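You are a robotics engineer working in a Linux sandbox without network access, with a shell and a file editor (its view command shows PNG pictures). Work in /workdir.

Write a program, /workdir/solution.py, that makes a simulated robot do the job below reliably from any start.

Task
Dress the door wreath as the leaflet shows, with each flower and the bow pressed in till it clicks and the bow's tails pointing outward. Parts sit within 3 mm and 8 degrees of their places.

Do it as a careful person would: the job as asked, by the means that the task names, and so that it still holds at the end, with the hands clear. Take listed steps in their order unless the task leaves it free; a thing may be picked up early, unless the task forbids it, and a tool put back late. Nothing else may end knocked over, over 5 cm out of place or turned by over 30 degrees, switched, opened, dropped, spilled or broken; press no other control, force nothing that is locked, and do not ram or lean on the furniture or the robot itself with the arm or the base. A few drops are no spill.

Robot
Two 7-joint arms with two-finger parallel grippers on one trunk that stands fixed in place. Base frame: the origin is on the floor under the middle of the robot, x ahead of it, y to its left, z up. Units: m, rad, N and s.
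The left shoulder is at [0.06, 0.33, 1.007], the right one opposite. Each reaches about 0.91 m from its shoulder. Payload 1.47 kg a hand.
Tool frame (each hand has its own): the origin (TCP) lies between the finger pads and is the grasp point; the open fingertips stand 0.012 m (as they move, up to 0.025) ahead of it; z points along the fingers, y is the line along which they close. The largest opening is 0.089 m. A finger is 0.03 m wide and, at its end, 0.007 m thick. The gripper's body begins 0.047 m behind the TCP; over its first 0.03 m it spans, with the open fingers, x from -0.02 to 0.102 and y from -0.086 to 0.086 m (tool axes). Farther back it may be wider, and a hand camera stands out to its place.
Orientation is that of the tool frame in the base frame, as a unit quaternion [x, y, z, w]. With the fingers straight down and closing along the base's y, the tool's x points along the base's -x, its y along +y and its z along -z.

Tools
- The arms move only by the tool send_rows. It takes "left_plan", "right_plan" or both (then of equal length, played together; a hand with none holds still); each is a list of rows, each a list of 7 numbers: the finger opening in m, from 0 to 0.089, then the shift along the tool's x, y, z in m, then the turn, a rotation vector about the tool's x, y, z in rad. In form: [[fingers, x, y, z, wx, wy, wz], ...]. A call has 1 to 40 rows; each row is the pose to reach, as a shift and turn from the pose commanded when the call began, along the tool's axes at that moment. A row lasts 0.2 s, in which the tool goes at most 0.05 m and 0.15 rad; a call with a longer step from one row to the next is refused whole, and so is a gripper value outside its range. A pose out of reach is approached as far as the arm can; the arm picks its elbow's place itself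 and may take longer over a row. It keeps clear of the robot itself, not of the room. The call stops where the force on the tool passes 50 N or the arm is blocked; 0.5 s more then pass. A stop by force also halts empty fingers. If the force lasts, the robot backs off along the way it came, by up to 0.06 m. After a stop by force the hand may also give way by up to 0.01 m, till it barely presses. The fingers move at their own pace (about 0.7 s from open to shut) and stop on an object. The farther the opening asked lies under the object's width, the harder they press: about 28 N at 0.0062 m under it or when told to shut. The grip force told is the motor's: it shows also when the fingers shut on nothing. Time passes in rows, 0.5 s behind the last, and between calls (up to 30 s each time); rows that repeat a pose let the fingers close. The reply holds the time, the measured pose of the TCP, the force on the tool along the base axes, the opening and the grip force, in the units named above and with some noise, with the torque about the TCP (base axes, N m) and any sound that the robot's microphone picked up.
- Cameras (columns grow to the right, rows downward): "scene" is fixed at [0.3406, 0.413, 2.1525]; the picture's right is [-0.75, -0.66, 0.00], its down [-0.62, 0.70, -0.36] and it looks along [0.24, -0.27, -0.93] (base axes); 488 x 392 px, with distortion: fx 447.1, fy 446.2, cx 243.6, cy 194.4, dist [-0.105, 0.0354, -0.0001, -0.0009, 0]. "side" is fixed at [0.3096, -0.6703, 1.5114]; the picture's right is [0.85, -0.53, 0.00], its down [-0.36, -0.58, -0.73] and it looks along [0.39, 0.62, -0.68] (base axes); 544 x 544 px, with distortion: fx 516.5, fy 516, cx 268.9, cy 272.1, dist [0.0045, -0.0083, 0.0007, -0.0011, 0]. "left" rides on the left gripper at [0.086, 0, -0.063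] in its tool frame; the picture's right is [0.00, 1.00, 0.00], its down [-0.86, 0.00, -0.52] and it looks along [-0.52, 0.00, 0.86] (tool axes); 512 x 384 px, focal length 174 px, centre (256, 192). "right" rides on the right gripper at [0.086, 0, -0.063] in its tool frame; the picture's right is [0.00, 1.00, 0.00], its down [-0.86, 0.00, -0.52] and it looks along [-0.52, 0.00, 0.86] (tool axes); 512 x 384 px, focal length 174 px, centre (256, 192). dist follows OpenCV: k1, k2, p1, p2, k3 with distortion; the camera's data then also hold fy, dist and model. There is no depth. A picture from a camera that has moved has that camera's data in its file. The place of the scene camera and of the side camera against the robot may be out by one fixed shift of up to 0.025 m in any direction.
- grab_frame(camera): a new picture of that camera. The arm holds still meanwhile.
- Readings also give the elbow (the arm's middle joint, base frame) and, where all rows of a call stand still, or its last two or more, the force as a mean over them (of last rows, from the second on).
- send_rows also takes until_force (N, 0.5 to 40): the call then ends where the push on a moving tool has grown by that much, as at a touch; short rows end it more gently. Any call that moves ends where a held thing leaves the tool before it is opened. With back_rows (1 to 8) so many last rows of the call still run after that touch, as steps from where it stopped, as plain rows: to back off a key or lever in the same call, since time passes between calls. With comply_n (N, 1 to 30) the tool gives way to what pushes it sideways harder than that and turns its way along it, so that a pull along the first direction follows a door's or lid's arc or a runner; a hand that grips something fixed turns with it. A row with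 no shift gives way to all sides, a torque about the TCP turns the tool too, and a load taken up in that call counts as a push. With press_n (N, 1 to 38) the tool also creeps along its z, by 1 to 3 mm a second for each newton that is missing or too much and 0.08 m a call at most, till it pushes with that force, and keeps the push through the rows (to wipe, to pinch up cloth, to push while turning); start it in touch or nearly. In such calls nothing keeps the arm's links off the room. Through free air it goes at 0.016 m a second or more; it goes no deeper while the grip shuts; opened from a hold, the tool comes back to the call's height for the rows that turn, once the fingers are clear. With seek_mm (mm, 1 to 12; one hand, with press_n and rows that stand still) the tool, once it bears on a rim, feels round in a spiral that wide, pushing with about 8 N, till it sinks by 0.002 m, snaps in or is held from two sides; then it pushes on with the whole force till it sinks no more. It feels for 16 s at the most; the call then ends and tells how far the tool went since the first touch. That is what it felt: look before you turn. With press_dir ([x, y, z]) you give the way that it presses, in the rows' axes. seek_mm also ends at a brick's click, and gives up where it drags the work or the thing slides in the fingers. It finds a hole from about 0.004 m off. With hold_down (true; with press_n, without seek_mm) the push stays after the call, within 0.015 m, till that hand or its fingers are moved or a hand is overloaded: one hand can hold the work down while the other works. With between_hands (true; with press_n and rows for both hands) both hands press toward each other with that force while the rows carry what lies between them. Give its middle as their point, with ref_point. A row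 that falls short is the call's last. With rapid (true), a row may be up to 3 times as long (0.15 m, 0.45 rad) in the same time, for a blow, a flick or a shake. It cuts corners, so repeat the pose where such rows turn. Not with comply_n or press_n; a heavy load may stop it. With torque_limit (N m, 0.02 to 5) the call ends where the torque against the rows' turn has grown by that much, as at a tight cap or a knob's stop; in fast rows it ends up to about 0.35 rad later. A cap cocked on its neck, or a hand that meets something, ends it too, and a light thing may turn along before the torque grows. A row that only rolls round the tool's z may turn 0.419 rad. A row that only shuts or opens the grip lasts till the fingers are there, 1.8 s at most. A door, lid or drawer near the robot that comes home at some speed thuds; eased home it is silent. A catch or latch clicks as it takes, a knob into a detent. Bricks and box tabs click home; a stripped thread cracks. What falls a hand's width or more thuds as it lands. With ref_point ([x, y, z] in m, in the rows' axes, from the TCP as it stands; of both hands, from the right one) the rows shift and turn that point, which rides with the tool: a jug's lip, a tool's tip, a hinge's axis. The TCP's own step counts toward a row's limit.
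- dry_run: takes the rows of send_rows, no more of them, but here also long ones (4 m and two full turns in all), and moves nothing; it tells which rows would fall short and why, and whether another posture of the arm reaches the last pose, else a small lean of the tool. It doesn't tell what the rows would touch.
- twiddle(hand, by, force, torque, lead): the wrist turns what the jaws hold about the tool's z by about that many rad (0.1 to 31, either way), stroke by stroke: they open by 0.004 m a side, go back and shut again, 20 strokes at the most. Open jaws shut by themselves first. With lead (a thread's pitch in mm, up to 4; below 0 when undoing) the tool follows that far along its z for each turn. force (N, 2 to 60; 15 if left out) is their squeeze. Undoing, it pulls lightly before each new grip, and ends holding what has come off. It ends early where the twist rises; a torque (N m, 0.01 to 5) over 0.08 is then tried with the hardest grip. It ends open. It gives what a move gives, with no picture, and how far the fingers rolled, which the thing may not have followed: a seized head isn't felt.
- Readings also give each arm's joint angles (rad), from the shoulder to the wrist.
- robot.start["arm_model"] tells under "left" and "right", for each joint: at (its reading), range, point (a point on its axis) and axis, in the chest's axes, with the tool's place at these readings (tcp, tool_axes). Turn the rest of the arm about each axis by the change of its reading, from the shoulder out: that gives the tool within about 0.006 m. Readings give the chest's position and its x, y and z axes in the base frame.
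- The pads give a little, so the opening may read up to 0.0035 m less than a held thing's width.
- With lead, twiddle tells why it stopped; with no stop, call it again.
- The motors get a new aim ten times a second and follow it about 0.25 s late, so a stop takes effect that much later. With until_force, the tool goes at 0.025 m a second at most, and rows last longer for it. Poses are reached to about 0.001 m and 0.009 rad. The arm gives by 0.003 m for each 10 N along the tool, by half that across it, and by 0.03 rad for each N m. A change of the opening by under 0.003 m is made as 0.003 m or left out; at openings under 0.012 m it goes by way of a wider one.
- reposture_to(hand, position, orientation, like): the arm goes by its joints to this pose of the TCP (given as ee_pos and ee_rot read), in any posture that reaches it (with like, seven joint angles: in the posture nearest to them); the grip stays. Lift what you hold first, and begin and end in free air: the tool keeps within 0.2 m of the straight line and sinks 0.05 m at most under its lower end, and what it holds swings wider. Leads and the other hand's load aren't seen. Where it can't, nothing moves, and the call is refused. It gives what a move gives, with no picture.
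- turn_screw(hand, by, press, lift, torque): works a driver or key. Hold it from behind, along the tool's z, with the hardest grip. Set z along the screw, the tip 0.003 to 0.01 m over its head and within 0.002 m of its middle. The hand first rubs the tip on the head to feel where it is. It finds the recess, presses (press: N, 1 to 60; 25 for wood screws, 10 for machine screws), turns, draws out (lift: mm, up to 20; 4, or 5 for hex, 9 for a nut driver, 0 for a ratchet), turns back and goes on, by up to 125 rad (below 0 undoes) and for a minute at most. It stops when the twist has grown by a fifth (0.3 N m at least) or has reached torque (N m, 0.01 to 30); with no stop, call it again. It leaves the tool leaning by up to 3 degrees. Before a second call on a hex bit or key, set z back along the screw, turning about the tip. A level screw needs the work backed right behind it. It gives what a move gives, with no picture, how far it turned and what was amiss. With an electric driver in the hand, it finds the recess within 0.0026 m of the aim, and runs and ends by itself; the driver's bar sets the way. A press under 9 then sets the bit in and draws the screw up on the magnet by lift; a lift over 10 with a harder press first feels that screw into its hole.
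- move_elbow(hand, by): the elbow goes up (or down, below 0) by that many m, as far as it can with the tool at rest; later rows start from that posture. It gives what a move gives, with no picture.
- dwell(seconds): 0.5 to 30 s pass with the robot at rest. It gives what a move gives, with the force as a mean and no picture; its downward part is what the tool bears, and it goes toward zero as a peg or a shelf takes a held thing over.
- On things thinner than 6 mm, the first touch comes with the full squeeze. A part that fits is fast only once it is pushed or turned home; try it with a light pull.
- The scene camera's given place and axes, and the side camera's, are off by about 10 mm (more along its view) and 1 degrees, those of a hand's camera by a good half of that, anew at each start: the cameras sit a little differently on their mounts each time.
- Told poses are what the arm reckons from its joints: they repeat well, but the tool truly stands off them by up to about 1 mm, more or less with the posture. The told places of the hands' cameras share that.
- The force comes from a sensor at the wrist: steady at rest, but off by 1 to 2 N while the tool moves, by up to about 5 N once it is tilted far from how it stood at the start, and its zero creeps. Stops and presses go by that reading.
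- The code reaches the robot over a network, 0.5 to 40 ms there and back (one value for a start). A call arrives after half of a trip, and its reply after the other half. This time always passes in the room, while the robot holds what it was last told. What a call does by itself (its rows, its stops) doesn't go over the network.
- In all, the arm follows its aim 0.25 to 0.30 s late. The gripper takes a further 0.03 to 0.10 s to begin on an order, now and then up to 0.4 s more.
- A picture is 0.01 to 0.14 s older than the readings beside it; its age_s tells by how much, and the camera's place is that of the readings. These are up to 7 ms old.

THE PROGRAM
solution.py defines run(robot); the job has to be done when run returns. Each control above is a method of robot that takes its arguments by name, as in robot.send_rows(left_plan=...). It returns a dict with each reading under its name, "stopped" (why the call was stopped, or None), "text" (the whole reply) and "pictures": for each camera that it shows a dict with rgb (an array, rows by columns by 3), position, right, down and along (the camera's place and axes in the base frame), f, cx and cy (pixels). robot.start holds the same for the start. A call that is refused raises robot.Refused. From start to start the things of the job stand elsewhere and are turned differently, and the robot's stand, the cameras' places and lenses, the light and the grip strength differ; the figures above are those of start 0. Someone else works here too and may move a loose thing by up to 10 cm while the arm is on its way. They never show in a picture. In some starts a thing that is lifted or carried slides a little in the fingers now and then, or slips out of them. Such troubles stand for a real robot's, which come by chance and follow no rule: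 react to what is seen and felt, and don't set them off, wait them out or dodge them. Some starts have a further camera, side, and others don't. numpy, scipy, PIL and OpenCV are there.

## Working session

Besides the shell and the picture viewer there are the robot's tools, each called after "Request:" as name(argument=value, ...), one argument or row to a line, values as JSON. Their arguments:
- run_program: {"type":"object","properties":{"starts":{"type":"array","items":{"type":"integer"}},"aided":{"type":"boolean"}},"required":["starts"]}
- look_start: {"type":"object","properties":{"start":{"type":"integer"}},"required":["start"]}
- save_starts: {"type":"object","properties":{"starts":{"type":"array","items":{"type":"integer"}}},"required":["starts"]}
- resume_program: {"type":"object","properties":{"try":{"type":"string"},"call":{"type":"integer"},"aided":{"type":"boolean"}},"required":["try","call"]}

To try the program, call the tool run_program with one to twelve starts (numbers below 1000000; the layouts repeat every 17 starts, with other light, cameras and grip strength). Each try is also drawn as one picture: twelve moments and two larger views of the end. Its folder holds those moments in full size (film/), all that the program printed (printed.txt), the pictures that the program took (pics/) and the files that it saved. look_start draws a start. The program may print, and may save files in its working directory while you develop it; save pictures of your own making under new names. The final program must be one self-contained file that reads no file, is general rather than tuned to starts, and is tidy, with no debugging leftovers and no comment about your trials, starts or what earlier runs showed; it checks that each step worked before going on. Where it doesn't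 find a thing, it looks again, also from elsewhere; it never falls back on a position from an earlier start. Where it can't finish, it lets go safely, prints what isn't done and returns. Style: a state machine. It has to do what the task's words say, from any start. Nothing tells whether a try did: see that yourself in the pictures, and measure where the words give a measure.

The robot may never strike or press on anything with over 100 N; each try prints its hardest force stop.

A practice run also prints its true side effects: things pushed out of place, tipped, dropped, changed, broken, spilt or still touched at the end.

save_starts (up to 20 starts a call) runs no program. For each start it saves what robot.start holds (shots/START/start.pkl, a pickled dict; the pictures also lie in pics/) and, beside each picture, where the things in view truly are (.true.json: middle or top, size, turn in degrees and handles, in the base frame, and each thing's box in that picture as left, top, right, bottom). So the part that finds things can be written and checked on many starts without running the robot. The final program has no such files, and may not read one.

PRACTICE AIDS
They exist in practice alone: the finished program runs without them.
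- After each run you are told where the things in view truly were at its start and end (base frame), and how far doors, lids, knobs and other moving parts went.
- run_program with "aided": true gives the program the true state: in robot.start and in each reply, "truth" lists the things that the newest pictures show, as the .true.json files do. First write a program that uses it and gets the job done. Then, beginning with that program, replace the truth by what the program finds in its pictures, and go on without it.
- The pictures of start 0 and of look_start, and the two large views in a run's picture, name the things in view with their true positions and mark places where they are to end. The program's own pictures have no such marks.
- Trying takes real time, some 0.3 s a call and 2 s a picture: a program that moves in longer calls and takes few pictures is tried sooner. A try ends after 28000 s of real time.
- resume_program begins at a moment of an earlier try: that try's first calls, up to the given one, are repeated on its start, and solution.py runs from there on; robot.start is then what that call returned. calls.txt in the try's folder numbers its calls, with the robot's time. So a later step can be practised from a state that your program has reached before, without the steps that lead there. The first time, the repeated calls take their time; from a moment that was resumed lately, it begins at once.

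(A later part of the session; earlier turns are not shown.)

```bash
cd /workdir && cat sol/30_view.py sol/40_wreath.py sol/50_parts.py
```

```text
# ---------------------------------------------------------------------------- pictures

# Hue range in degrees, and the saturations between which a pixel fades into the colour.
COLOURS = {
    "green": (72, 150, 0.12, 0.34),
    "red": (-8, 15, 0.12, 0.52),
    "pink": (-48, -3, 0.10, 0.32),
    "purple": (240, 310, 0.10, 0.32),
    "blue": (203, 238, 0.16, 0.52),
    "yellow": (39, 70, 0.18, 0.66),
    "amber": (36, 56, 0.25, 0.66),
    "brown": (20, 41, 0.14, 0.28),
    "wood": (21, 39, 0.16, 0.38),
    "loop": (-25, 10, 0.06, 0.24),
}
LOOK_ALIKE = ({"red", "pink"}, {"yellow", "amber"}, {"green"}, {"purple"})


def ramp(value, low, high):
    return np.clip((value - low) / (high - low), 0, 1)


def shade(rgb, colour):
    """How much, from 0 to 1, each pixel has of a colour."""
    hue, saturation, value = cv2.split(cv2.cvtColor(rgb, cv2.COLOR_RGB2HSV))
    if colour == "white":
        return ramp(saturation, 0.35, 0.15) * ramp(value, 0.15, 0.3)
    first, last, faint, full = COLOURS[colour]
    off = np.abs((hue - (first + last) / 2 + 180) % 360 - 180) - (last - first) / 2
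    return ramp(off, 3, -3) * ramp(saturation, faint, full) * ramp(saturation * value, 0.02, 0.05)


def blackness(rgb):
    """1 where a picture shows the black fingers, or nothing."""
    brightest = rgb.max(-1)
    return ((brightest < 0.33) & (np.ptp(rgb, axis=-1) < 0.02 + 0.1 * brightest)).astype(np.float32)


def disc(radius):
    return cv2.getStructuringElement(cv2.MORPH_ELLIPSE, (2 * radius + 1,) * 2)


def summit(image):
    """The row and column of an image's highest inner cell, to a fraction of a cell."""
    inner = image[1:-1, 1:-1]
    i, j = np.add(np.unravel_index(inner.argmax(), inner.shape), 1)
    fine = [(a - c) / min(2 * (a - 2 * b + c), -1e-9) for a, b, c in (image[i - 1:i + 2, j], image[i, j - 1:j + 2])]
    return np.array([i, j]) + np.clip(fine, -1, 1)


class Chart:
    """A level grid of points round a centre, for looking at a plane from straight above."""

    def __init__(self, centre, half, cell):
        self.centre, self.cell = np.array(centre, float), cell
        self.half = np.round(np.broadcast_to(half, 2) / cell).astype(int)
        self.points = self.point(np.moveaxis(np.indices(2 * self.half + 1), 0, -1))

    def point(self, index):
        level = (np.asarray(index) - self.half) * self.cell
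        return self.centre + np.concatenate([level, np.zeros_like(level[..., :1])], -1)

    def index(self, points):
        return (points[..., :2] - self.centre[:2]) / self.cell + self.half

    def lookup(self, image, points):
        index = np.clip(np.round(self.index(points)).astype(int), 0, 2 * self.half)
        return image[index[..., 0], index[..., 1]]

    def rings(self, image, *bands):
        """For each cell, the weighted sum of the image's means over bands (inner, outer, weight)."""
        size = int(max(outer for _, outer, _ in bands) / self.cell) + 2
        radius = np.hypot(*np.mgrid[-size:size + 1, -size:size + 1]) * self.cell
        kernel = 0
        for inner, outer, weight in bands:
            band = ramp(np.minimum(radius - inner if inner else 1, outer - radius), -self.cell, self.cell)
            kernel = kernel + weight * band / band.sum()
        return cv2.filter2D(image, -1, kernel.astype(np.float32))


class View:
    """A picture from a hand camera, white-balanced, with the pose that it was taken from."""
    HAND_ROW = 325          # from here down the picture shows only the hand

    def __init__(self, picture, arm):
        told = pose(picture["position"], np.array([picture[k] for k in ("right", "down", "along")]).T)
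        self.arm, self.told = arm, told @ np.linalg.inv(CAMERA_MOUNT)
        self.focal, self.middle = picture["f"], np.array([picture["cx"], picture["cy"]], float)
        rgb = cv2.GaussianBlur(picture["rgb"].astype(np.float32), (0, 0), 0.5)
        sample = rgb[:250:3, ::3].reshape(-1, 3)
        bright = sample[sample.min(1) >= np.percentile(sample.min(1), 60)]
        self.rgb = rgb / np.maximum(np.median(bright, axis=0), 1)

    @property
    def tool(self):
        return moved(self.told, self.arm.told_offset)

    @property
    def camera(self):
        return self.tool @ self.arm.mount

    def project(self, points, camera=None):
        local = carry(np.linalg.inv(self.camera if camera is None else camera), points)
        return local[..., :2] / np.maximum(local[..., 2:], 1e-3) * self.focal + self.middle

    def sample(self, points):
        """The picture's colours at a grid of points; black where it does not show them."""
        pixels = self.project(points).astype(np.float32)
        return cv2.remap(self.rgb[:self.HAND_ROW], pixels[..., 0], pixels[..., 1], cv2.INTER_LINEAR)


# ---------------------------------------------------------------------------- the wreath

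SOCKETS = 13                        # counted anticlockwise from the hanging loop
COLLARED = (1, 4, 8, 11)            # these stand higher than the others
SOCKET_STEP = 2 * np.pi / SOCKETS
SOCKET_RISE, COLLAR_RISE = 0.028, 0.004
NOMINAL_TABLE = 0.74


@dataclass
class Wreath:
    """The wreath as one arm sees it.  It can turn round its fixed middle."""
    centre: np.ndarray              # at the height of the socket tops
    angle: float                    # toward the hanging loop
    radius: float = 0.12

    @property
    def table(self):
        return self.centre[2] - SOCKET_RISE

    def outward(self, socket):
        return self.angle + (np.asarray(socket) + 0.5) * SOCKET_STEP

    def top(self, socket):
        rise = COLLAR_RISE * np.isin(socket, COLLARED)
        return self.centre + self.radius * heading(self.outward(socket)) + np.multiply.outer(rise, UP)

    def seated(self, kind, socket):
        """The pose that a part ends in."""
        return pose(self.top(socket) - kind.seat * UP, turn(UP * self.outward(socket)))


def loop_angle(view, centre):
    """The direction of the hanging loop from the wreath's middle, or None."""
    chart = Chart(centre - 0.012 * UP, 0.21, 0.0015)
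    match = chart.rings(shade(view.sample(chart.points), "loop"),
                        (0.008, 0.016, 1.0), (0, 0.005, -1.0), (0.020, 0.027, -1.5))
    angles = rad(np.arange(0.0, 360.0))
    scores = np.max([chart.lookup(match, chart.centre + r * heading(angles))
                     for r in np.arange(0.150, 0.170, 0.002)], axis=0)
    return wrapped(angles[scores.argmax()]) if scores.max() > 0.1 else None


def find_wreath(view):
    """The wreath's rough place from one picture, or None."""
    chart = Chart([0.72, 0.0, NOMINAL_TABLE + 0.02], (0.4, 0.6), 0.003)
    match = chart.rings(shade(view.sample(chart.points), "brown"),
                        (0.098, 0.138, 1.0), (0, 0.07, -1.0), (0.158, 0.17, -0.5))
    if match.max() < 0.5:
        return None
    centre = chart.point(np.unravel_index(match.argmax(), match.shape))
    centre[2] = NOMINAL_TABLE + SOCKET_RISE
    angle = loop_angle(view, centre)
    return None if angle is None else Wreath(centre, angle)


def socket_match(view, chart):
    """How much each cell looks like the middle of a socket's brass rim."""
    rgb = view.sample(chart.points)
    brass = 0.5 * (rgb[..., 0] + rgb[..., 1]) - 0.7 * rgb[..., 2]
    return chart.rings(brass, (0.0037, 0.0064, 1.0), (0, 0.0034, -0.6), (0.0068, 0.0082, -0.4))


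def sight_socket(view, guess, reach):
    """The top of a socket within `reach` of a guess at its height, or None."""
    chart = Chart(guess, reach + 0.009, 0.0004)
    pixel = view.project(guess)
    if np.any(np.abs(pixel - view.middle) > view.middle - 12):
        return None
    match = socket_match(view, chart)
    match[np.linalg.norm(chart.points - guess, axis=-1) > reach + 0.001] = 0
    top = chart.point(summit(match))
    return top if match.max() > 0.09 and apart(top, guess) < reach else None


def align_sockets(view, wreath, sockets, shift, spin, stretch):
    """The wreath, shifted, turned and scaled within these bounds to lie on the sockets seen."""
    chart = Chart(wreath.centre + 0.001 * UP, 0.16, 0.0006)
    match = cv2.GaussianBlur(cv2.dilate(np.clip(socket_match(view, chart), 0, 0.25), np.ones((3, 3))), (0, 0), 1.5)
    steps = np.arange(-shift, shift + 1e-6, 0.0015)
    shifts = np.array([(x, y, 0) for x in steps for y in steps])
    best = (-1, wreath)
    for change, scale in product(np.arange(-spin, spin + 1e-6, 0.01), np.arange(-stretch, stretch + 1e-6, 0.01)):
        trial = Wreath(wreath.centre, wreath.angle + change, wreath.radius * (1 + scale))
        scores = chart.lookup(match, trial.top(sockets) + shifts[:, None]).sum(1)
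        if scores.max() > best[0]:
            best = (scores.max(), Wreath(wreath.centre + shifts[scores.argmax()], trial.angle, trial.radius))
    return best[1]


def calibrate(arm, views, wreath):
    """Fit the camera's mount and the wreath's place to the sockets in several pictures."""
    def unpack(x):
        return CAMERA_MOUNT @ pose(x[:3], turn(x[3:6])), Wreath(x[6:9], x[9], x[10])

    def errors(x):
        mount, trial = unpack(x)
        expected = np.array([view.project(trial.top(every), view.tool @ mount) for view in views])
        return np.r_[(expected - pixels)[seen].ravel(), x[:3] / 0.04, x[3:6] / 0.05, (x[10] - 0.12) / 0.0005]

    every = np.arange(SOCKETS)
    arm.mount = CAMERA_MOUNT
    x = np.r_[np.zeros(6), wreath.centre, wreath.angle, wreath.radius]
    guesses = [align_sockets(view, wreath, every, 0.027, 0.1, 0.08) for view in views]
    for reach in (0.004, 0.003, 0.002):
        pixels = np.full((len(views), SOCKETS, 2), np.nan)
        for n, k in product(range(len(views)), every):
            top = sight_socket(views[n], guesses[n].top(k), reach)
            if top is not None:
                pixels[n, k] = views[n].project(top)
        seen = np.isfinite(pixels[..., 0])
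        if seen.mean() < 0.4:
            return None
        fit = least_squares(errors, x, loss="cauchy" if reach < 0.004 else "soft_l1", f_scale=0.4, x_scale=0.001)
        x = fit.x
        arm.mount, wreath = unpack(x)
        guesses = [wreath] * len(views)
    misses = np.hypot(*fit.fun[:2 * seen.sum()].reshape(-1, 2).T)
    return wreath if np.sum(misses < 0.7) > 0.4 * seen.size else None


# ---------------------------------------------------------------------------- the parts

@dataclass(eq=False)
class Hold:
    """A way to pinch a part."""
    height: float                   # of the pinch, on the stem's line
    width: float
    across: np.ndarray = None       # the line that the fingers close along; None: any, square to the stem
    floor: float = None             # the fingertips stay above this height of the part
    depth: float = 0.007            # how far the fingertips best reach past the pinch
    skew: float = rad(12)           # how far the fingers may close off that line
    force: float = 4.0              # the fingers stop closing once they press harder than this


@dataclass(eq=False)
class Kind:
    """A kind of part.  Its frame has the origin at the foot and z up the stem."""
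    name: str
    colours: tuple                  # the first is the colour that it is found by
    pieces: list                    # convex pieces: (points, index of the colour or None)
    head: np.ndarray                # the middle of the first colour
    patch: float                    # the radius that this colour covers
    radius: float
    height: float
    holds: list
    lean: float = 0.0               # its tilt when it lies on its side
    round: bool = True              # whether it looks the same when turned about its stem
    seat: float = 0.020             # how far its foot ends below the top of the socket

    @property
    def points(self):
        return np.concatenate([points for points, _ in self.pieces])


def lathe(*profile):
    """Points on rings, given as (radius, height) in mm."""
    circle = heading(np.arange(20) * np.pi / 10)
    return 0.001 * np.concatenate([r * circle + h * UP for r, h in profile])


def mirrored(points):
    """A piece given in mm, and its mirror image across the part's x axis."""
    return [0.001 * np.array(points) * [1, side, 1] for side in (1, -1)]


STEM, CALYX = lathe((2.2, 0), (2.8, 1), (2.8, 20)), lathe((6, 20), (10.5, 25))


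def gerbera(colour):
    petals, core = lathe((11, 25), (26.4, 27.2), (26.4, 28.7), (18, 32)), lathe((6.4, 33.3), (4, 35.3))
    return Kind(f"{colour} gerbera", (colour, "green"), [(STEM, 1), (CALYX, 1), (petals, 0), (core, None)],
                0.029 * UP, 0.025, 0.027, 0.036, [Hold(0.0275, 0.0515)], rad(47))


def rose(colour):
    petals = lathe((9, 24), (14.9, 28.2), (16.2, 33.6), (16.2, 38.9), (13.9, 42.8))
    return Kind(f"{colour} rose", (colour, "green"), [(STEM, 1), (lathe((4.5, 20), (8, 24)), 1), (petals, 0)],
                0.034 * UP, 0.016, 0.018, 0.044, [Hold(0.034, 0.0352, depth=0.009, skew=rad(35))], rad(63))


def daisy():
    petals, core = lathe((11, 25), (21.5, 26.8), (21.5, 28.3), (15, 31)), lathe((6.6, 33.1), (4, 35.5))
    return Kind("daisy", ("amber", "green"), [(STEM, 1), (CALYX, 1), (petals, None), (core, 0)],
                0.034 * UP, 0.0063, 0.023, 0.036, [Hold(0.0275, 0.0433)], rad(53))


def collar():
    leaf = np.concatenate(mirrored([(10, 2.8, 1.7), (22, 7.6, 3), (31, 8.5, 3), (36, 7.1, 2.5), (39.1, 2, 2.5)]))
    pieces = [(leaf @ turn(UP * k * 2 * np.pi / 7).T, 0) for k in range(7)]
    pieces += [(lathe((9.6, 0), (9.6, 10)), 0), (lathe((6.6, 7.1)), None)]
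    return Kind("collar", ("green",), pieces, 0.003 * UP, 0.033, 0.039, 0.010,
                [Hold(0.0085, 0.0215, floor=0.0036, depth=0.004, skew=rad(6), force=15)], round=False, seat=0.011)


def bow():
    """The tails point along its x axis."""
    loop = [(x * side, y, z) for side in (1, -1)
            for x, y, z in [(4.3, 6, 26), (4.3, 6, 33), (9, 22, 24.8), (9, 22, 38.5), (12.1, 29.5, 31)]]
    tail = [(5, 0, 24.9), (5, 7.7, 24.9), (31.8, 12.7, 24.2)]
    blue = mirrored(loop) + mirrored(tail + [(37.4, 7.2, 24.2)]) + mirrored(tail + [(32.6, 20.3, 24.2)])
    blue.append(0.001 * np.array(list(product((-6.3, 6.3), (-6, 6), (23, 36.6)))))
    holds = [Hold(0.031, 0.0595, np.array([0.0, 1, 0]), skew=rad(15)),
             Hold(0.032, 0.015, np.array([1.0, 0, 0]), floor=0.027, depth=0.004, skew=rad(15))]
    return Kind("bow", ("blue", "green"), [(points, 0) for points in blue] + [(STEM, 1)],
                np.array([0.005, 0, 0.029]), 0.03, 0.036, 0.038, holds, rad(33), round=False)


COLLAR, DAISY, BOW = collar(), daisy(), bow()
YELLOW, RED, PINK, PURPLE = gerbera("yellow"), gerbera("red"), rose("pink"), rose("purple")
KINDS = (COLLAR, YELLOW, RED, PINK, PURPLE, DAISY, BOW)

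# The leaflet, step by step: what goes on which socket.
LEAFLET = [(COLLAR, 1), (COLLAR, 4), (COLLAR, 11), (COLLAR, 8),
           (YELLOW, 11), (RED, 8), (YELLOW, 1), (RED, 4),
           (PINK, 2), (PURPLE, 5), (PINK, 10), (PURPLE, 7),
           (DAISY, 12), (DAISY, 9), (DAISY, 0), (DAISY, 3),
           (BOW, 6)]
```

```bash
cd /workdir && cat sol/60_fit.py sol/70_plan.py
```

```text
# ---------------------------------------------------------------------------- seeing parts

def spot_parts(view, kind, table):
    """Rough places of the heads of this kind that a picture shows, each with how clear it is."""
    chart = Chart([0.71, view.camera[1, 3], table + min(kind.head[2], 0.026)], (0.27, 0.4), 0.002)
    rgb = view.sample(chart.points)
    patch = shade(rgb, kind.colours[0])
    match = chart.rings(patch, (0, 0.9 * kind.patch, 1.0), (kind.patch + 0.005, kind.patch + 0.012, -0.8))
    if kind is DAISY:               # its core or, from behind, its calyx among white petals
        tinted = 1 - shade(rgb, "white")
        calyx = chart.rings(shade(rgb, "green"), (0, 0.008, 0.6)) - chart.rings(tinted, (0.015, 0.025, 1.5))
        match = np.maximum(match - chart.rings(tinted, (0.009, 0.015, 0.6)), calyx)
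    if kind.name.endswith("rose"):
        match -= chart.rings(shade(rgb, "red"), (0, 0.02, 1.0))
    peaks = np.argwhere((match == cv2.dilate(match, np.ones((21, 21)))) & (match > 0.24))
    return [(chart.point(peak), match[tuple(peak)]) for peak in peaks]


def smoothed(image, blur):
    return cv2.GaussianBlur(image, (0, 0), blur)


class Window:
    """A square cut from a picture round a part, for matching the part's outline.

    Poses are taken in `frame`: the base frame, or the tool frame of a hand that holds the part.
    `beside` lists other parts, with their poses, whose colours are not to be taken for this one's.
    """
    HALF, CELL, FINE = 52, 0.001, 4

    def __init__(self, view, kind, centre, frame=np.eye(4), stem_only=False, beside=()):
        camera = view.camera
        sight = carry(frame, centre) - camera[:3, 3]
        camera = pose(camera[:3, 3], turn(swing(camera[:3, 2], unit(sight))) @ camera[:3, :3])
        self.kind, self.depth, self.stem_only = kind, np.linalg.norm(sight), stem_only
        self.from_frame = np.linalg.inv(camera) @ frame
        self.v, self.u = (np.mgrid[-self.HALF:self.HALF, -self.HALF:self.HALF] + 0.5) * self.CELL
        self.rgb = view.sample(carry(camera, np.dstack([self.u, self.v, np.full_like(self.u, self.depth)])))
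        self.seen = np.dstack([shade(self.rgb, colour) for colour in kind.colours])
        hidden = cv2.dilate(cv2.erode(blackness(self.rgb), np.ones((2, 2))), np.ones((4, 4)))
        self.weight = np.dstack([1 - hidden] * len(kind.colours))
        self.weight[..., 0] *= not stem_only
        for (other, part), (n, colour) in product(beside, enumerate(kind.colours)):
            if any({colour, other.colours[0]} <= group for group in LOOK_ALIKE):
                self.weight[..., n] *= 1 - cv2.dilate(self.outline([other.points], part), disc(3))

    def paint(self, pieces, part):
        """Convex pieces as the camera would see them, each in the layer that it names."""
        local = self.from_frame @ part
        canvas = np.zeros((2 * self.HALF * self.FINE,) * 2 + (3,), np.uint8)
        pieces = [(carry(local, points), layer) for points, layer in pieces]
        for points, layer in sorted(pieces, key=lambda piece: -np.linalg.norm(piece[0].mean(0))):
            cells = points[:, :2] / np.maximum(points[:, 2:], 0.01) * self.depth / self.CELL + self.HALF
            hull = cv2.convexHull(np.round(8 * (cells * self.FINE - 0.5)).astype(np.int32))
            cv2.fillConvexPoly(canvas, hull, [255 * (layer == k) for k in range(3)], cv2.LINE_8, 3)
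        return cv2.resize(canvas, (2 * self.HALF,) * 2, interpolation=cv2.INTER_AREA) * np.float32(1 / 255)

    def outline(self, bodies, part=np.eye(4)):
        return self.paint([(np.array(points), 0) for points in bodies], part)[..., 0]

    def draw(self, part):
        return self.paint(self.kind.pieces, part)[..., :len(self.kind.colours)]

    def errors(self, part, blur):
        return smoothed((self.draw(part) - self.seen) * self.weight, blur).ravel()

    def overlap(self, part):
        """How well, from 0 to 1, the drawn part and the colours in and near it agree."""
        drawn = self.draw(part)
        near = cv2.dilate(drawn, np.ones((9, 9))).reshape(drawn.shape) * self.weight
        return np.sum(np.minimum(drawn, self.seen) * near) / (np.sum(np.maximum(drawn, self.seen) * near) + 1)

    def texture(self):
        """The fine pattern of light and dark, evened out for the lighting."""
        grey = np.log(self.rgb.sum(-1) + 0.1)
        detail = smoothed(grey, 0.7) - smoothed(grey, 2.5)
        return detail / np.sqrt(smoothed(detail ** 2, 4) + 1e-4)

    def ray(self):
        """A point of the part, with the camera's place and the plane square to its sight of that point."""
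        point, patch = (0.016 * UP, 0.016) if self.stem_only else (self.kind.head, self.kind.patch)
        colour = (self.seen * self.weight)[..., int(self.stem_only)] ** 2
        if self.kind is DAISY and not self.stem_only:
            colour = colour * cv2.blur(shade(self.rgb, "white"), (25, 25)) ** 3
        middle = np.zeros(2)
        for margin in (0.02, 0.012, 0.006, 0.004):
            mass = colour * (np.hypot(self.u - middle[0], self.v - middle[1]) < patch + margin) + 1e-9
            middle = np.array([np.sum(mass * self.u), np.sum(mass * self.v)]) / mass.sum()
        camera = np.linalg.inv(self.from_frame)
        line = camera[:3, :3] @ unit(np.r_[middle, self.depth])
        return point, camera[:3, 3], np.eye(3) - np.outer(line, line)


class Fit:
    """A part's pose as matched to some windows."""

    def __init__(self, windows, part):
        self.windows, self.part, self.kind = windows, part, windows[0].kind

    def errors(self, blur):
        return np.concatenate([window.errors(self.part, blur) for window in self.windows])

    def misfit(self, blur=1.5):
        return float(np.sum(self.errors(blur) ** 2))

    def overlaps(self):
        return np.array([window.overlap(self.part) for window in self.windows])

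    def nudged(self, shift=(0, 0, 0), spin=(0, 0, 0)):
        """The fit with the part moved along, and turned about, its own axes at its head."""
        head = pose(self.kind.head)
        return Fit(self.windows, self.part @ head @ pose(shift, turn(spin)) @ np.linalg.inv(head))

    def refined(self, blurs, tilting=True):
        """A better fit nearby, by one damped Gauss-Newton step for each blur."""
        def tried(change):
            return fit.nudged(change[:3], change[3:])

        steps = np.diag([0.0006] * 3 + [0.035] * 3)[[True] * 3 + [tilting] * 2 + [not self.kind.round]]
        fit = self
        for blur in blurs:
            slopes = np.array([tried(step / 2).errors(blur) - tried(-step / 2).errors(blur) for step in steps])
            change = np.linalg.solve(slopes @ slopes.T + 0.01 * np.eye(len(steps)), -slopes @ fit.errors(blur))
            change *= 8 / max(8, np.abs(change).max())
            fit = min((tried(share * change @ steps) for share in (0, 0.5, 1, 2)), key=lambda f: f.misfit(blur))
        return fit


def best_fit(open_windows, kind, guess, rotations, tilting=True):
    """Match a part whose head is near `guess`, starting from the likeliest of these rotations."""
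    def at_guess(rotation):
        return pose(guess - rotation @ kind.head, rotation)

    def on_rays(rotation):
        pulls = [(eye - rotation @ point, plane) for point, eye, plane in rays]
        pulls.append((at_guess(rotation)[:3, 3], 0.01 * np.eye(3)))
        foot = np.linalg.solve(sum(plane for _, plane in pulls), sum(plane @ point for point, plane in pulls))
        return pose(foot, rotation)

    rays = [window.ray() for window in open_windows(guess)]
    windows = open_windows(carry(on_rays(rotations[0]), kind.head))
    trials = [Fit(windows, place(rotation)) for place in (on_rays, at_guess) for rotation in rotations]
    trials = sorted(trials, key=lambda trial: trial.misfit(2.5))[:3] + trials[:1]
    best = min((trial.refined((2.5, 2.5, 1.5), tilting) for trial in trials), key=Fit.misfit)
    return best.refined((1.5, 0.8, 0.8, 0.8), tilting)


SPINS = [turn(UP * angle) for angle in np.arange(16) * np.pi / 8]


def upright_turns(kind):
    if kind is COLLAR:
        return [turn(UP * angle) for angle in np.arange(5) * 2 * np.pi / 35]
    return SPINS[:1] if kind.round else SPINS


def resting_turns(kind):
    """Rotations in which a part may have come to rest."""
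    leans = {COLLAR: [], BOW: [BOW.lean, -rad(70), np.pi]}.get(kind, [kind.lean])
    flipped = [turn([np.pi, 0, 0])] if kind.round else []
    return upright_turns(kind) + flipped + [spin @ turn([0, lean, 0]) for lean in leans for spin in SPINS]


def fit_resting(views, kind, guess, beside, tilting=True):
    """Match a part that lies or stands near `guess`; a slight tilt counts only if it shows clearly."""
    fit = best_fit(lambda head: [Window(view, kind, head, beside=beside) for view in views], kind, guess,
                   resting_turns(kind) if tilting else upright_turns(kind), tilting)
    if tilting and tilt(fit.part) < rad(22):
        righting = fit.part[:3, :3].T @ swing(fit.part[:3, 2], UP)
        upright = fit.nudged(spin=righting).refined((0.8, 0.8), tilting=False)
        if upright.misfit(0.8) < 1.3 * fit.misfit(0.8):
            return upright
    return fit


def on_fingers(view, tool, gap, kind):
    """The tool's pose, shifted across the line of sight to where a picture shows its fingers."""
    blade = [(0.011, 0), (0.0138, -0.0012), (0.015, -0.004), (0.015, -0.045)], 0.007
    rib = [(0.003, -0.008), (0.009, -0.014), (0.009, -0.045)], 0.012
    tip = fingertip(gap)
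    fingers = [[(edge * x, side * (gap / 2 + y), tip + z) for x, z in profile for y in (0, thick) for edge in (1, -1)]
               for profile, thick in (blade, rib) for side in (1, -1)]
    ends = list(product((-0.02, 0.02), (-gap / 2 - 0.016, gap / 2 + 0.016), (tip + 0.004, tip - 0.014)))
    for _ in range(3):
        window = Window(view, kind, tip * UP, tool)
        light = np.minimum(window.rgb.max(-1) + 0.5 * window.seen.max(-1), 0.7)
        edges = (smoothed(light, 1.5) - light) * cv2.erode(np.float32(light > 0), np.ones((9, 9)))
        drawn = window.outline(fingers)
        pattern = (smoothed(drawn, 0.6) - smoothed(drawn, 1.5)) * window.outline([ends])
        down, right = summit(cv2.matchTemplate(edges, pattern[4:-4, 4:-4], cv2.TM_CCORR)) - 4
        tool = tool @ pose(0.9 * window.CELL * np.array([right, down, 0]) @ window.from_frame[:3, :3])
    return tool


def fit_held(kind, expected, gap, shots):
    """A held part's pose in the tool frame, and how well each picture agrees.

    `shots` pairs pictures, the holder's own first, with the holder's poses.  The other hand's
    camera sees petals edge-on, where they have no clear outline, so it goes by a flower's stem.
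    """
    def open_windows(head):
        return [Window(view, kind, head, frame, stem_only=kind.round and view.arm is not shots[0][0].arm)
                for (view, _), frame in zip(shots, frames)]

    frames = [on_fingers(view, tool, gap, kind) for view, tool in shots]
    spins = (0,) if kind.round else (0, -0.3, 0.3)
    rotations = [turn([0, pitch, 0]) @ expected[:3, :3] @ turn(UP * spin)
                 for pitch in (0, -0.3, 0.3, -0.6, 0.6, -0.9, 0.9) for spin in spins]
    fit = best_fit(open_windows, kind, carry(expected, kind.head), rotations)
    return np.linalg.inv(shots[0][1]) @ frames[0] @ fit.part, fit.overlaps()


def likeness(kind, held, before, now):
    """How alike, up to 1, a held part looks in two of the holder's pictures."""
    first, second = (Window(view, kind, carry(held, kind.head), view.tool) for view in (before, now))
    inside = cv2.erode(first.outline([points for points, _ in kind.pieces], held), np.ones((3, 3))) > 0.9
    one, other = first.texture()[inside], second.texture()[inside]
    return one @ other / (np.linalg.norm(one) * np.linalg.norm(other) + 1e-6)

# ---------------------------------------------------------------------------- planning

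RACK_HEIGHT, PLATE_HEIGHT = 0.020, 0.009
FINGER_HALF_WIDTH = 0.015
APPROACH = 0.035
DETOUR = 4.0            # the cost of laying a part down and taking it anew


def hand_points(closed, opened):
    """Points on the hand's outside in the tool frame, with the fingers anywhere between two gaps."""
    tip = fingertip(closed)
    end = [(x, tip) for x in (-0.011, -0.005, 0, 0.005, 0.011)]
    end += [(side * x, tip - back) for side in (1, -1) for x, back in ((0.014, 0.001), (0.015, 0.004))]
    points = [(x, y, z) for x, z in end for y in (closed / 2 + 0.001, opened / 2 + 0.002, opened / 2 + 0.007)]
    points += [(x, y, tip - back) for x in (-0.015, 0, 0.015) for back in (0.009, 0.016, 0.026)
               for y in (closed / 2 + 0.001, opened / 2 + 0.012)]
    points += [(x, opened / 2 + out, z) for x in (-0.018, 0.018) for out, z in ((0.025, -0.015), (0.05, -0.045))]
    points += [(x, y, z) for x, half, z in ((0.024, 0.052, -0.047), (-0.024, 0.052, -0.047), (0.102, 0.013, -0.047),
                                            (-0.056, 0.021, -0.078), (-0.056, 0.021, -0.098), (-0.056, 0.021, -0.116),
                                            (-0.05, 0.04, -0.16), (-0.055, 0.05, -0.22)) for y in (0, half / 2, half)]
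    return np.concatenate([np.array(points) * [1, side, 1] for side in (1, -1)])


class Relief:
    """The heights of the things round a place."""

    def __init__(self, centre, wreath, placed):
        self.table = wreath.table
        self.chart = Chart([*centre[:2], self.table], 0.2, 0.002)
        self.heights = np.full(self.chart.points.shape[:2], self.table, np.float32)
        self.from_middle = self.distance(wreath.centre)
        self.add(self.from_middle < 0.147, self.table + PLATE_HEIGHT)
        self.add((self.from_middle > 0.083) & (self.from_middle < 0.147), self.table + RACK_HEIGHT)
        for socket in range(SOCKETS):
            self.add(self.distance(wreath.top(socket)) < 0.007, wreath.top(socket)[2])
        for kind, socket in placed:
            top = wreath.top(socket)
            self.add(self.distance(top) < kind.radius, top[2] - kind.seat + kind.height)

    def distance(self, point):
        return np.linalg.norm(self.chart.points[..., :2] - point[:2], axis=-1)

    def add(self, mask, height):
        grown = cv2.dilate(mask.astype(np.uint8), np.ones((3, 3))) > 0
        self.heights[grown] = np.maximum(self.heights[grown], height)

    def hull(self, cells):
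        mask = np.zeros(self.heights.shape, np.uint8)
        return cv2.fillConvexPoly(mask, cv2.convexHull(np.round(cells[:, ::-1]).astype(np.int32)), 1)

    def add_seen(self, views, kind, part):
        """Add the racks and the loose parts, other than this one, that all the pictures agree on."""
        def agreed(colour, rise):
            shots = [view.sample(self.chart.points + rise * UP) for view in views]
            shades = np.array([shade(rgb, colour) for rgb in shots])
            hidden = np.array([blackness(rgb) for rgb in shots])
            return (np.maximum(shades, hidden).min(0) > 0.5) & (shades.max(0) > 0.5)

        def cleaned(mask, size=3):
            return cv2.morphologyEx((mask & (self.from_middle > 0.15)).astype(np.uint8), cv2.MORPH_OPEN, np.ones((size, size)))

        count, labels = cv2.connectedComponents(cleaned(agreed("wood", RACK_HEIGHT), 5))
        for label in range(1, count):
            self.add(self.hull(np.argwhere(labels == label)), self.table + RACK_HEIGHT)
        own = cv2.dilate(self.hull(self.chart.index(carry(part, kind.points))), np.ones((5, 5))) > 0
        for other in KINDS:
            rises = (0.003,) if other is COLLAR else (0.016, 0.023, 0.03, 0.037)
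            mask = cleaned(np.any([agreed(other.colours[0], rise) for rise in rises], axis=0) & ~own)
            if other is DAISY:          # only its small core has a colour
                gerberas = cv2.dilate(cv2.morphologyEx(mask, cv2.MORPH_OPEN, disc(6)), disc(5))
                mask = cv2.dilate(mask * (1 - gerberas), disc(8)) * ~own
            self.add(mask, self.table + other.height + (0 if other is COLLAR else 0.004))

    def clearance(self, positions, rotations, points):
        """For each pose, the height of its lowest point over what is under that point."""
        world = positions[:, None] + points @ rotations.transpose(0, 2, 1)
        return np.min(world[..., 2] - self.chart.lookup(self.heights, world), axis=1)


def attitudes(twists, pitches, rolls):
    """Every combination of these angles, as rows, and its tool axes."""
    angles = np.array(list(product(twists, pitches, rolls)))
    level = Rotation.from_rotvec(angles[:, :1] * UP).as_matrix() @ attitude(0.0)
    return angles, level @ Rotation.from_rotvec(angles[:, [2, 1]] @ np.eye(3)[:2]).as_matrix()


def reach_cost(arm, positions, rotations, lift):
    """How awkward each tool pose is for the arm, there and lifted; infinite if out of its reach."""
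    fingers = rotations[:, :, 2]
    slack = np.minimum(arm.slack(positions, fingers), arm.slack(positions + lift * UP, fingers))
    level = rotations[:, :, 0] + fingers * rotations[:, 2:, 0] / (1.0001 - fingers[:, 2:])
    twist = np.abs(wrapped(bearing(level) - arm.azimuth(positions)))
    pitch, roll = np.arcsin(rotations[:, 2, 0]), np.abs(np.arcsin(rotations[:, 2, 1]))
    cost = (ramp(slack, 0.015, 0.0) ** 2 + 0.4 * (twist / rad(90)) ** 2 + 0.3 * (pitch / rad(45)) ** 2
            + 2 * ramp(pitch, rad(48), rad(68)) + ramp(pitch, rad(-10), rad(-30)) + 0.5 * (roll / rad(20)) ** 2)
    possible = (slack > 0.0012) & (twist < TWIST_RANGE) & (fingers[:, 2] < -np.cos(rad(68))) & (pitch > rad(-31))
    return np.where(possible, cost, np.inf)


@dataclass
class Grasp:
    hold: Hold
    tool: np.ndarray
    opening: float
    cost: float

    def above(self):
        """Where the fingers start from: straight up, as far as they can with the part between them."""
        closing = self.tool[:3, 1]
        return moved(self.tool, APPROACH * unit(UP - closing * closing[2]))


def plan_grasps(arm, kind, part, relief):
    """Ways to take a part, the best first."""
    axis = part[:3, 2]
    line = bearing(part[:3, 0] if kind is BOW else axis) if kind is BOW or tilt(part) > rad(20) else arm.azimuth(part[:3, 3])
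    _, axes = attitudes(line + rad(np.arange(0, 360, 10)), rad(np.arange(-30, 61, 5)), rad(np.arange(-25, 26, 5)))
    grasps = []
    for hold in kind.holds:
        pinch = carry(part, hold.height * UP)
        closing = axes[:, :, 1]
        skew = np.arcsin(np.abs(closing @ axis)) if hold.across is None else np.arccos(
            np.minimum(np.abs(closing @ part[:3, :3] @ hold.across), 1))
        rotations, skew = axes[skew < hold.skew], skew[skew < hold.skew]
        best = np.full(len(rotations), np.inf)
        chosen = [None] * len(rotations)
        for side, depth in product((0, -0.006, 0.006, -0.0105, 0.0105), (0.004, 0.0055, 0.007, 0.009)):
            positions = pinch - rotations @ [side, 0, fingertip(hold.width) - depth]
            cost = (reach_cost(arm, positions, rotations, APPROACH) + 1.5 * (skew / hold.skew) ** 2 + 3 * (skew / rad(30)) ** 2
                    + 0.6 * (side / 0.0105) ** 2 + 1.5 * ((depth - hold.depth) / 0.005) ** 2)
            for spare in (0.014, 0.008):
                live = np.flatnonzero(cost < best)
                points = hand_points(hold.width, hold.width + spare)
                clearance = relief.clearance(positions[live], rotations[live], points)
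                if hold.floor is not None:
                    lowest = np.min(points @ (axis @ rotations[live]).T, axis=0) + (positions[live] - part[:3, 3]) @ axis
                    clearance[lowest < hold.floor] = -1
                total = cost[live] + ramp(clearance, 0.004, 0.0) + (0.014 - spare) / 0.008
                for n, value in zip(live[clearance > 0.0005], total[clearance > 0.0005]):
                    if value < best[n]:
                        best[n], chosen[n] = value, Grasp(hold, pose(positions[n], rotations[n]), hold.width + spare, value)
        grasps += [grasp for grasp in chosen if grasp is not None]
    return sorted(grasps, key=lambda grasp: grasp.cost)


@dataclass
class Placing:
    """A tool pose with the held part's foot at the top of its socket, and how deep it may go."""
    tool: np.ndarray
    depth: float
    cost: float


RELEASE = 0.008         # how much wider than a part the fingers open to let it go


def plan_placings(arm, kind, held, gap, wreath, socket, relief):
    """Ways to put a held part on its socket, the best first; `held` is its pose in the tool frame."""
    spins = rad(np.arange(0, 360, 10))
    upright = Rotation.from_rotvec(np.outer(wreath.outward(socket) + spins, UP)).as_matrix()
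    rotations = upright @ held[:3, :3].T
    positions = wreath.top(socket) - rotations @ held[:3, 3]
    spare = relief.clearance(positions, rotations, hand_points(gap, gap + RELEASE)) - 0.002
    cost = reach_cost(arm, positions - 0.012 * UP, rotations, 0.03) + 1.5 * ramp(spare, min(kind.seat, 0.014), 0.005)
    if kind is BOW:
        cost[1:] += 1.5             # it would have to be turned in its socket
    return [Placing(pose(positions[n], rotations[n]), min(spare[n], kind.seat - 0.004), cost[n])
            for n in np.argsort(cost) if np.isfinite(cost[n]) and spare[n] > 0.006]


def stem_pitch(held):
    """The tool's pitch at which a held part stands most nearly upright."""
    return np.arctan2(held[0, 2], -held[2, 2])


def best_grasps(arm, kind, part, relief, wreath, socket, round_socket):
    """Grasps with the cost of taking and placing the part, the best first."""
    found, lowest = [], np.inf
    for grasp in plan_grasps(arm, kind, part, relief):
        if grasp.cost > lowest + 0.5:
            break
        held = np.linalg.inv(grasp.tool) @ part
        placings = plan_placings(arm, kind, held, grasp.hold.width, wreath, socket, round_socket)
        least_tilt = abs(stem_pitch(held) - np.clip(stem_pitch(held), rad(-30), rad(60)))
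        detour = DETOUR + 8 * ramp(least_tilt, rad(80), rad(120))       # beyond that it falls on its head
        found.append((grasp.cost + min([placing.cost for placing in placings[:1]] + [detour]), grasp))
        lowest = min(lowest, found[-1][0])
    return sorted(found, key=lambda entry: entry[0])


def plan_setdowns(arm, kind, held, gap, spot, relief):
    """Ways to lay a held part down on a spot, as (cost, tool pose, pose that it comes to rest in)."""
    _, rotations = attitudes(rad(np.arange(0, 360, 10)), rad(np.arange(-30, 66, 5)), rad(np.arange(-25, 26, 5)))
    turned = rotations @ held[:3, :3]
    lean = np.arccos(np.clip(turned[:, 2, 2], -1, 1))
    lowest = np.min(turned[:, 2] @ kind.points.T, axis=1)
    feet = spot - turned @ (0.6 * kind.head) * [1, 1, 0] - np.outer(lowest, UP)
    positions = feet - rotations @ held[:3, 3]
    cost = reach_cost(arm, positions, rotations, APPROACH) + ((lean - kind.lean) / rad(20 if kind.lean else 5)) ** 2
    live = np.flatnonzero(np.isfinite(cost))
    drop = np.maximum(0.002 - relief.clearance(positions[live], rotations[live], hand_points(gap, gap + RELEASE)), 0)
    positions[live, 2] += drop
    cost[live] += (drop / 0.004) ** 2
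    directions = np.round(bearing(turned[:, :, 2]) / rad(30)) % 12 * (kind.lean > 0)
    setdowns = []
    for direction in np.unique(directions[np.isfinite(cost)]):
        n = np.argmin(np.where(directions == direction, cost, np.inf))
        resting = turn(UP * direction * rad(30)) @ turn([0, kind.lean, 0])
        foot = spot - resting @ (0.6 * kind.head) * [1, 1, 0] - UP * np.min(kind.points @ resting[2])
        setdowns.append((cost[n], pose(positions[n], rotations[n]), pose(foot, resting)))
    return setdowns
```

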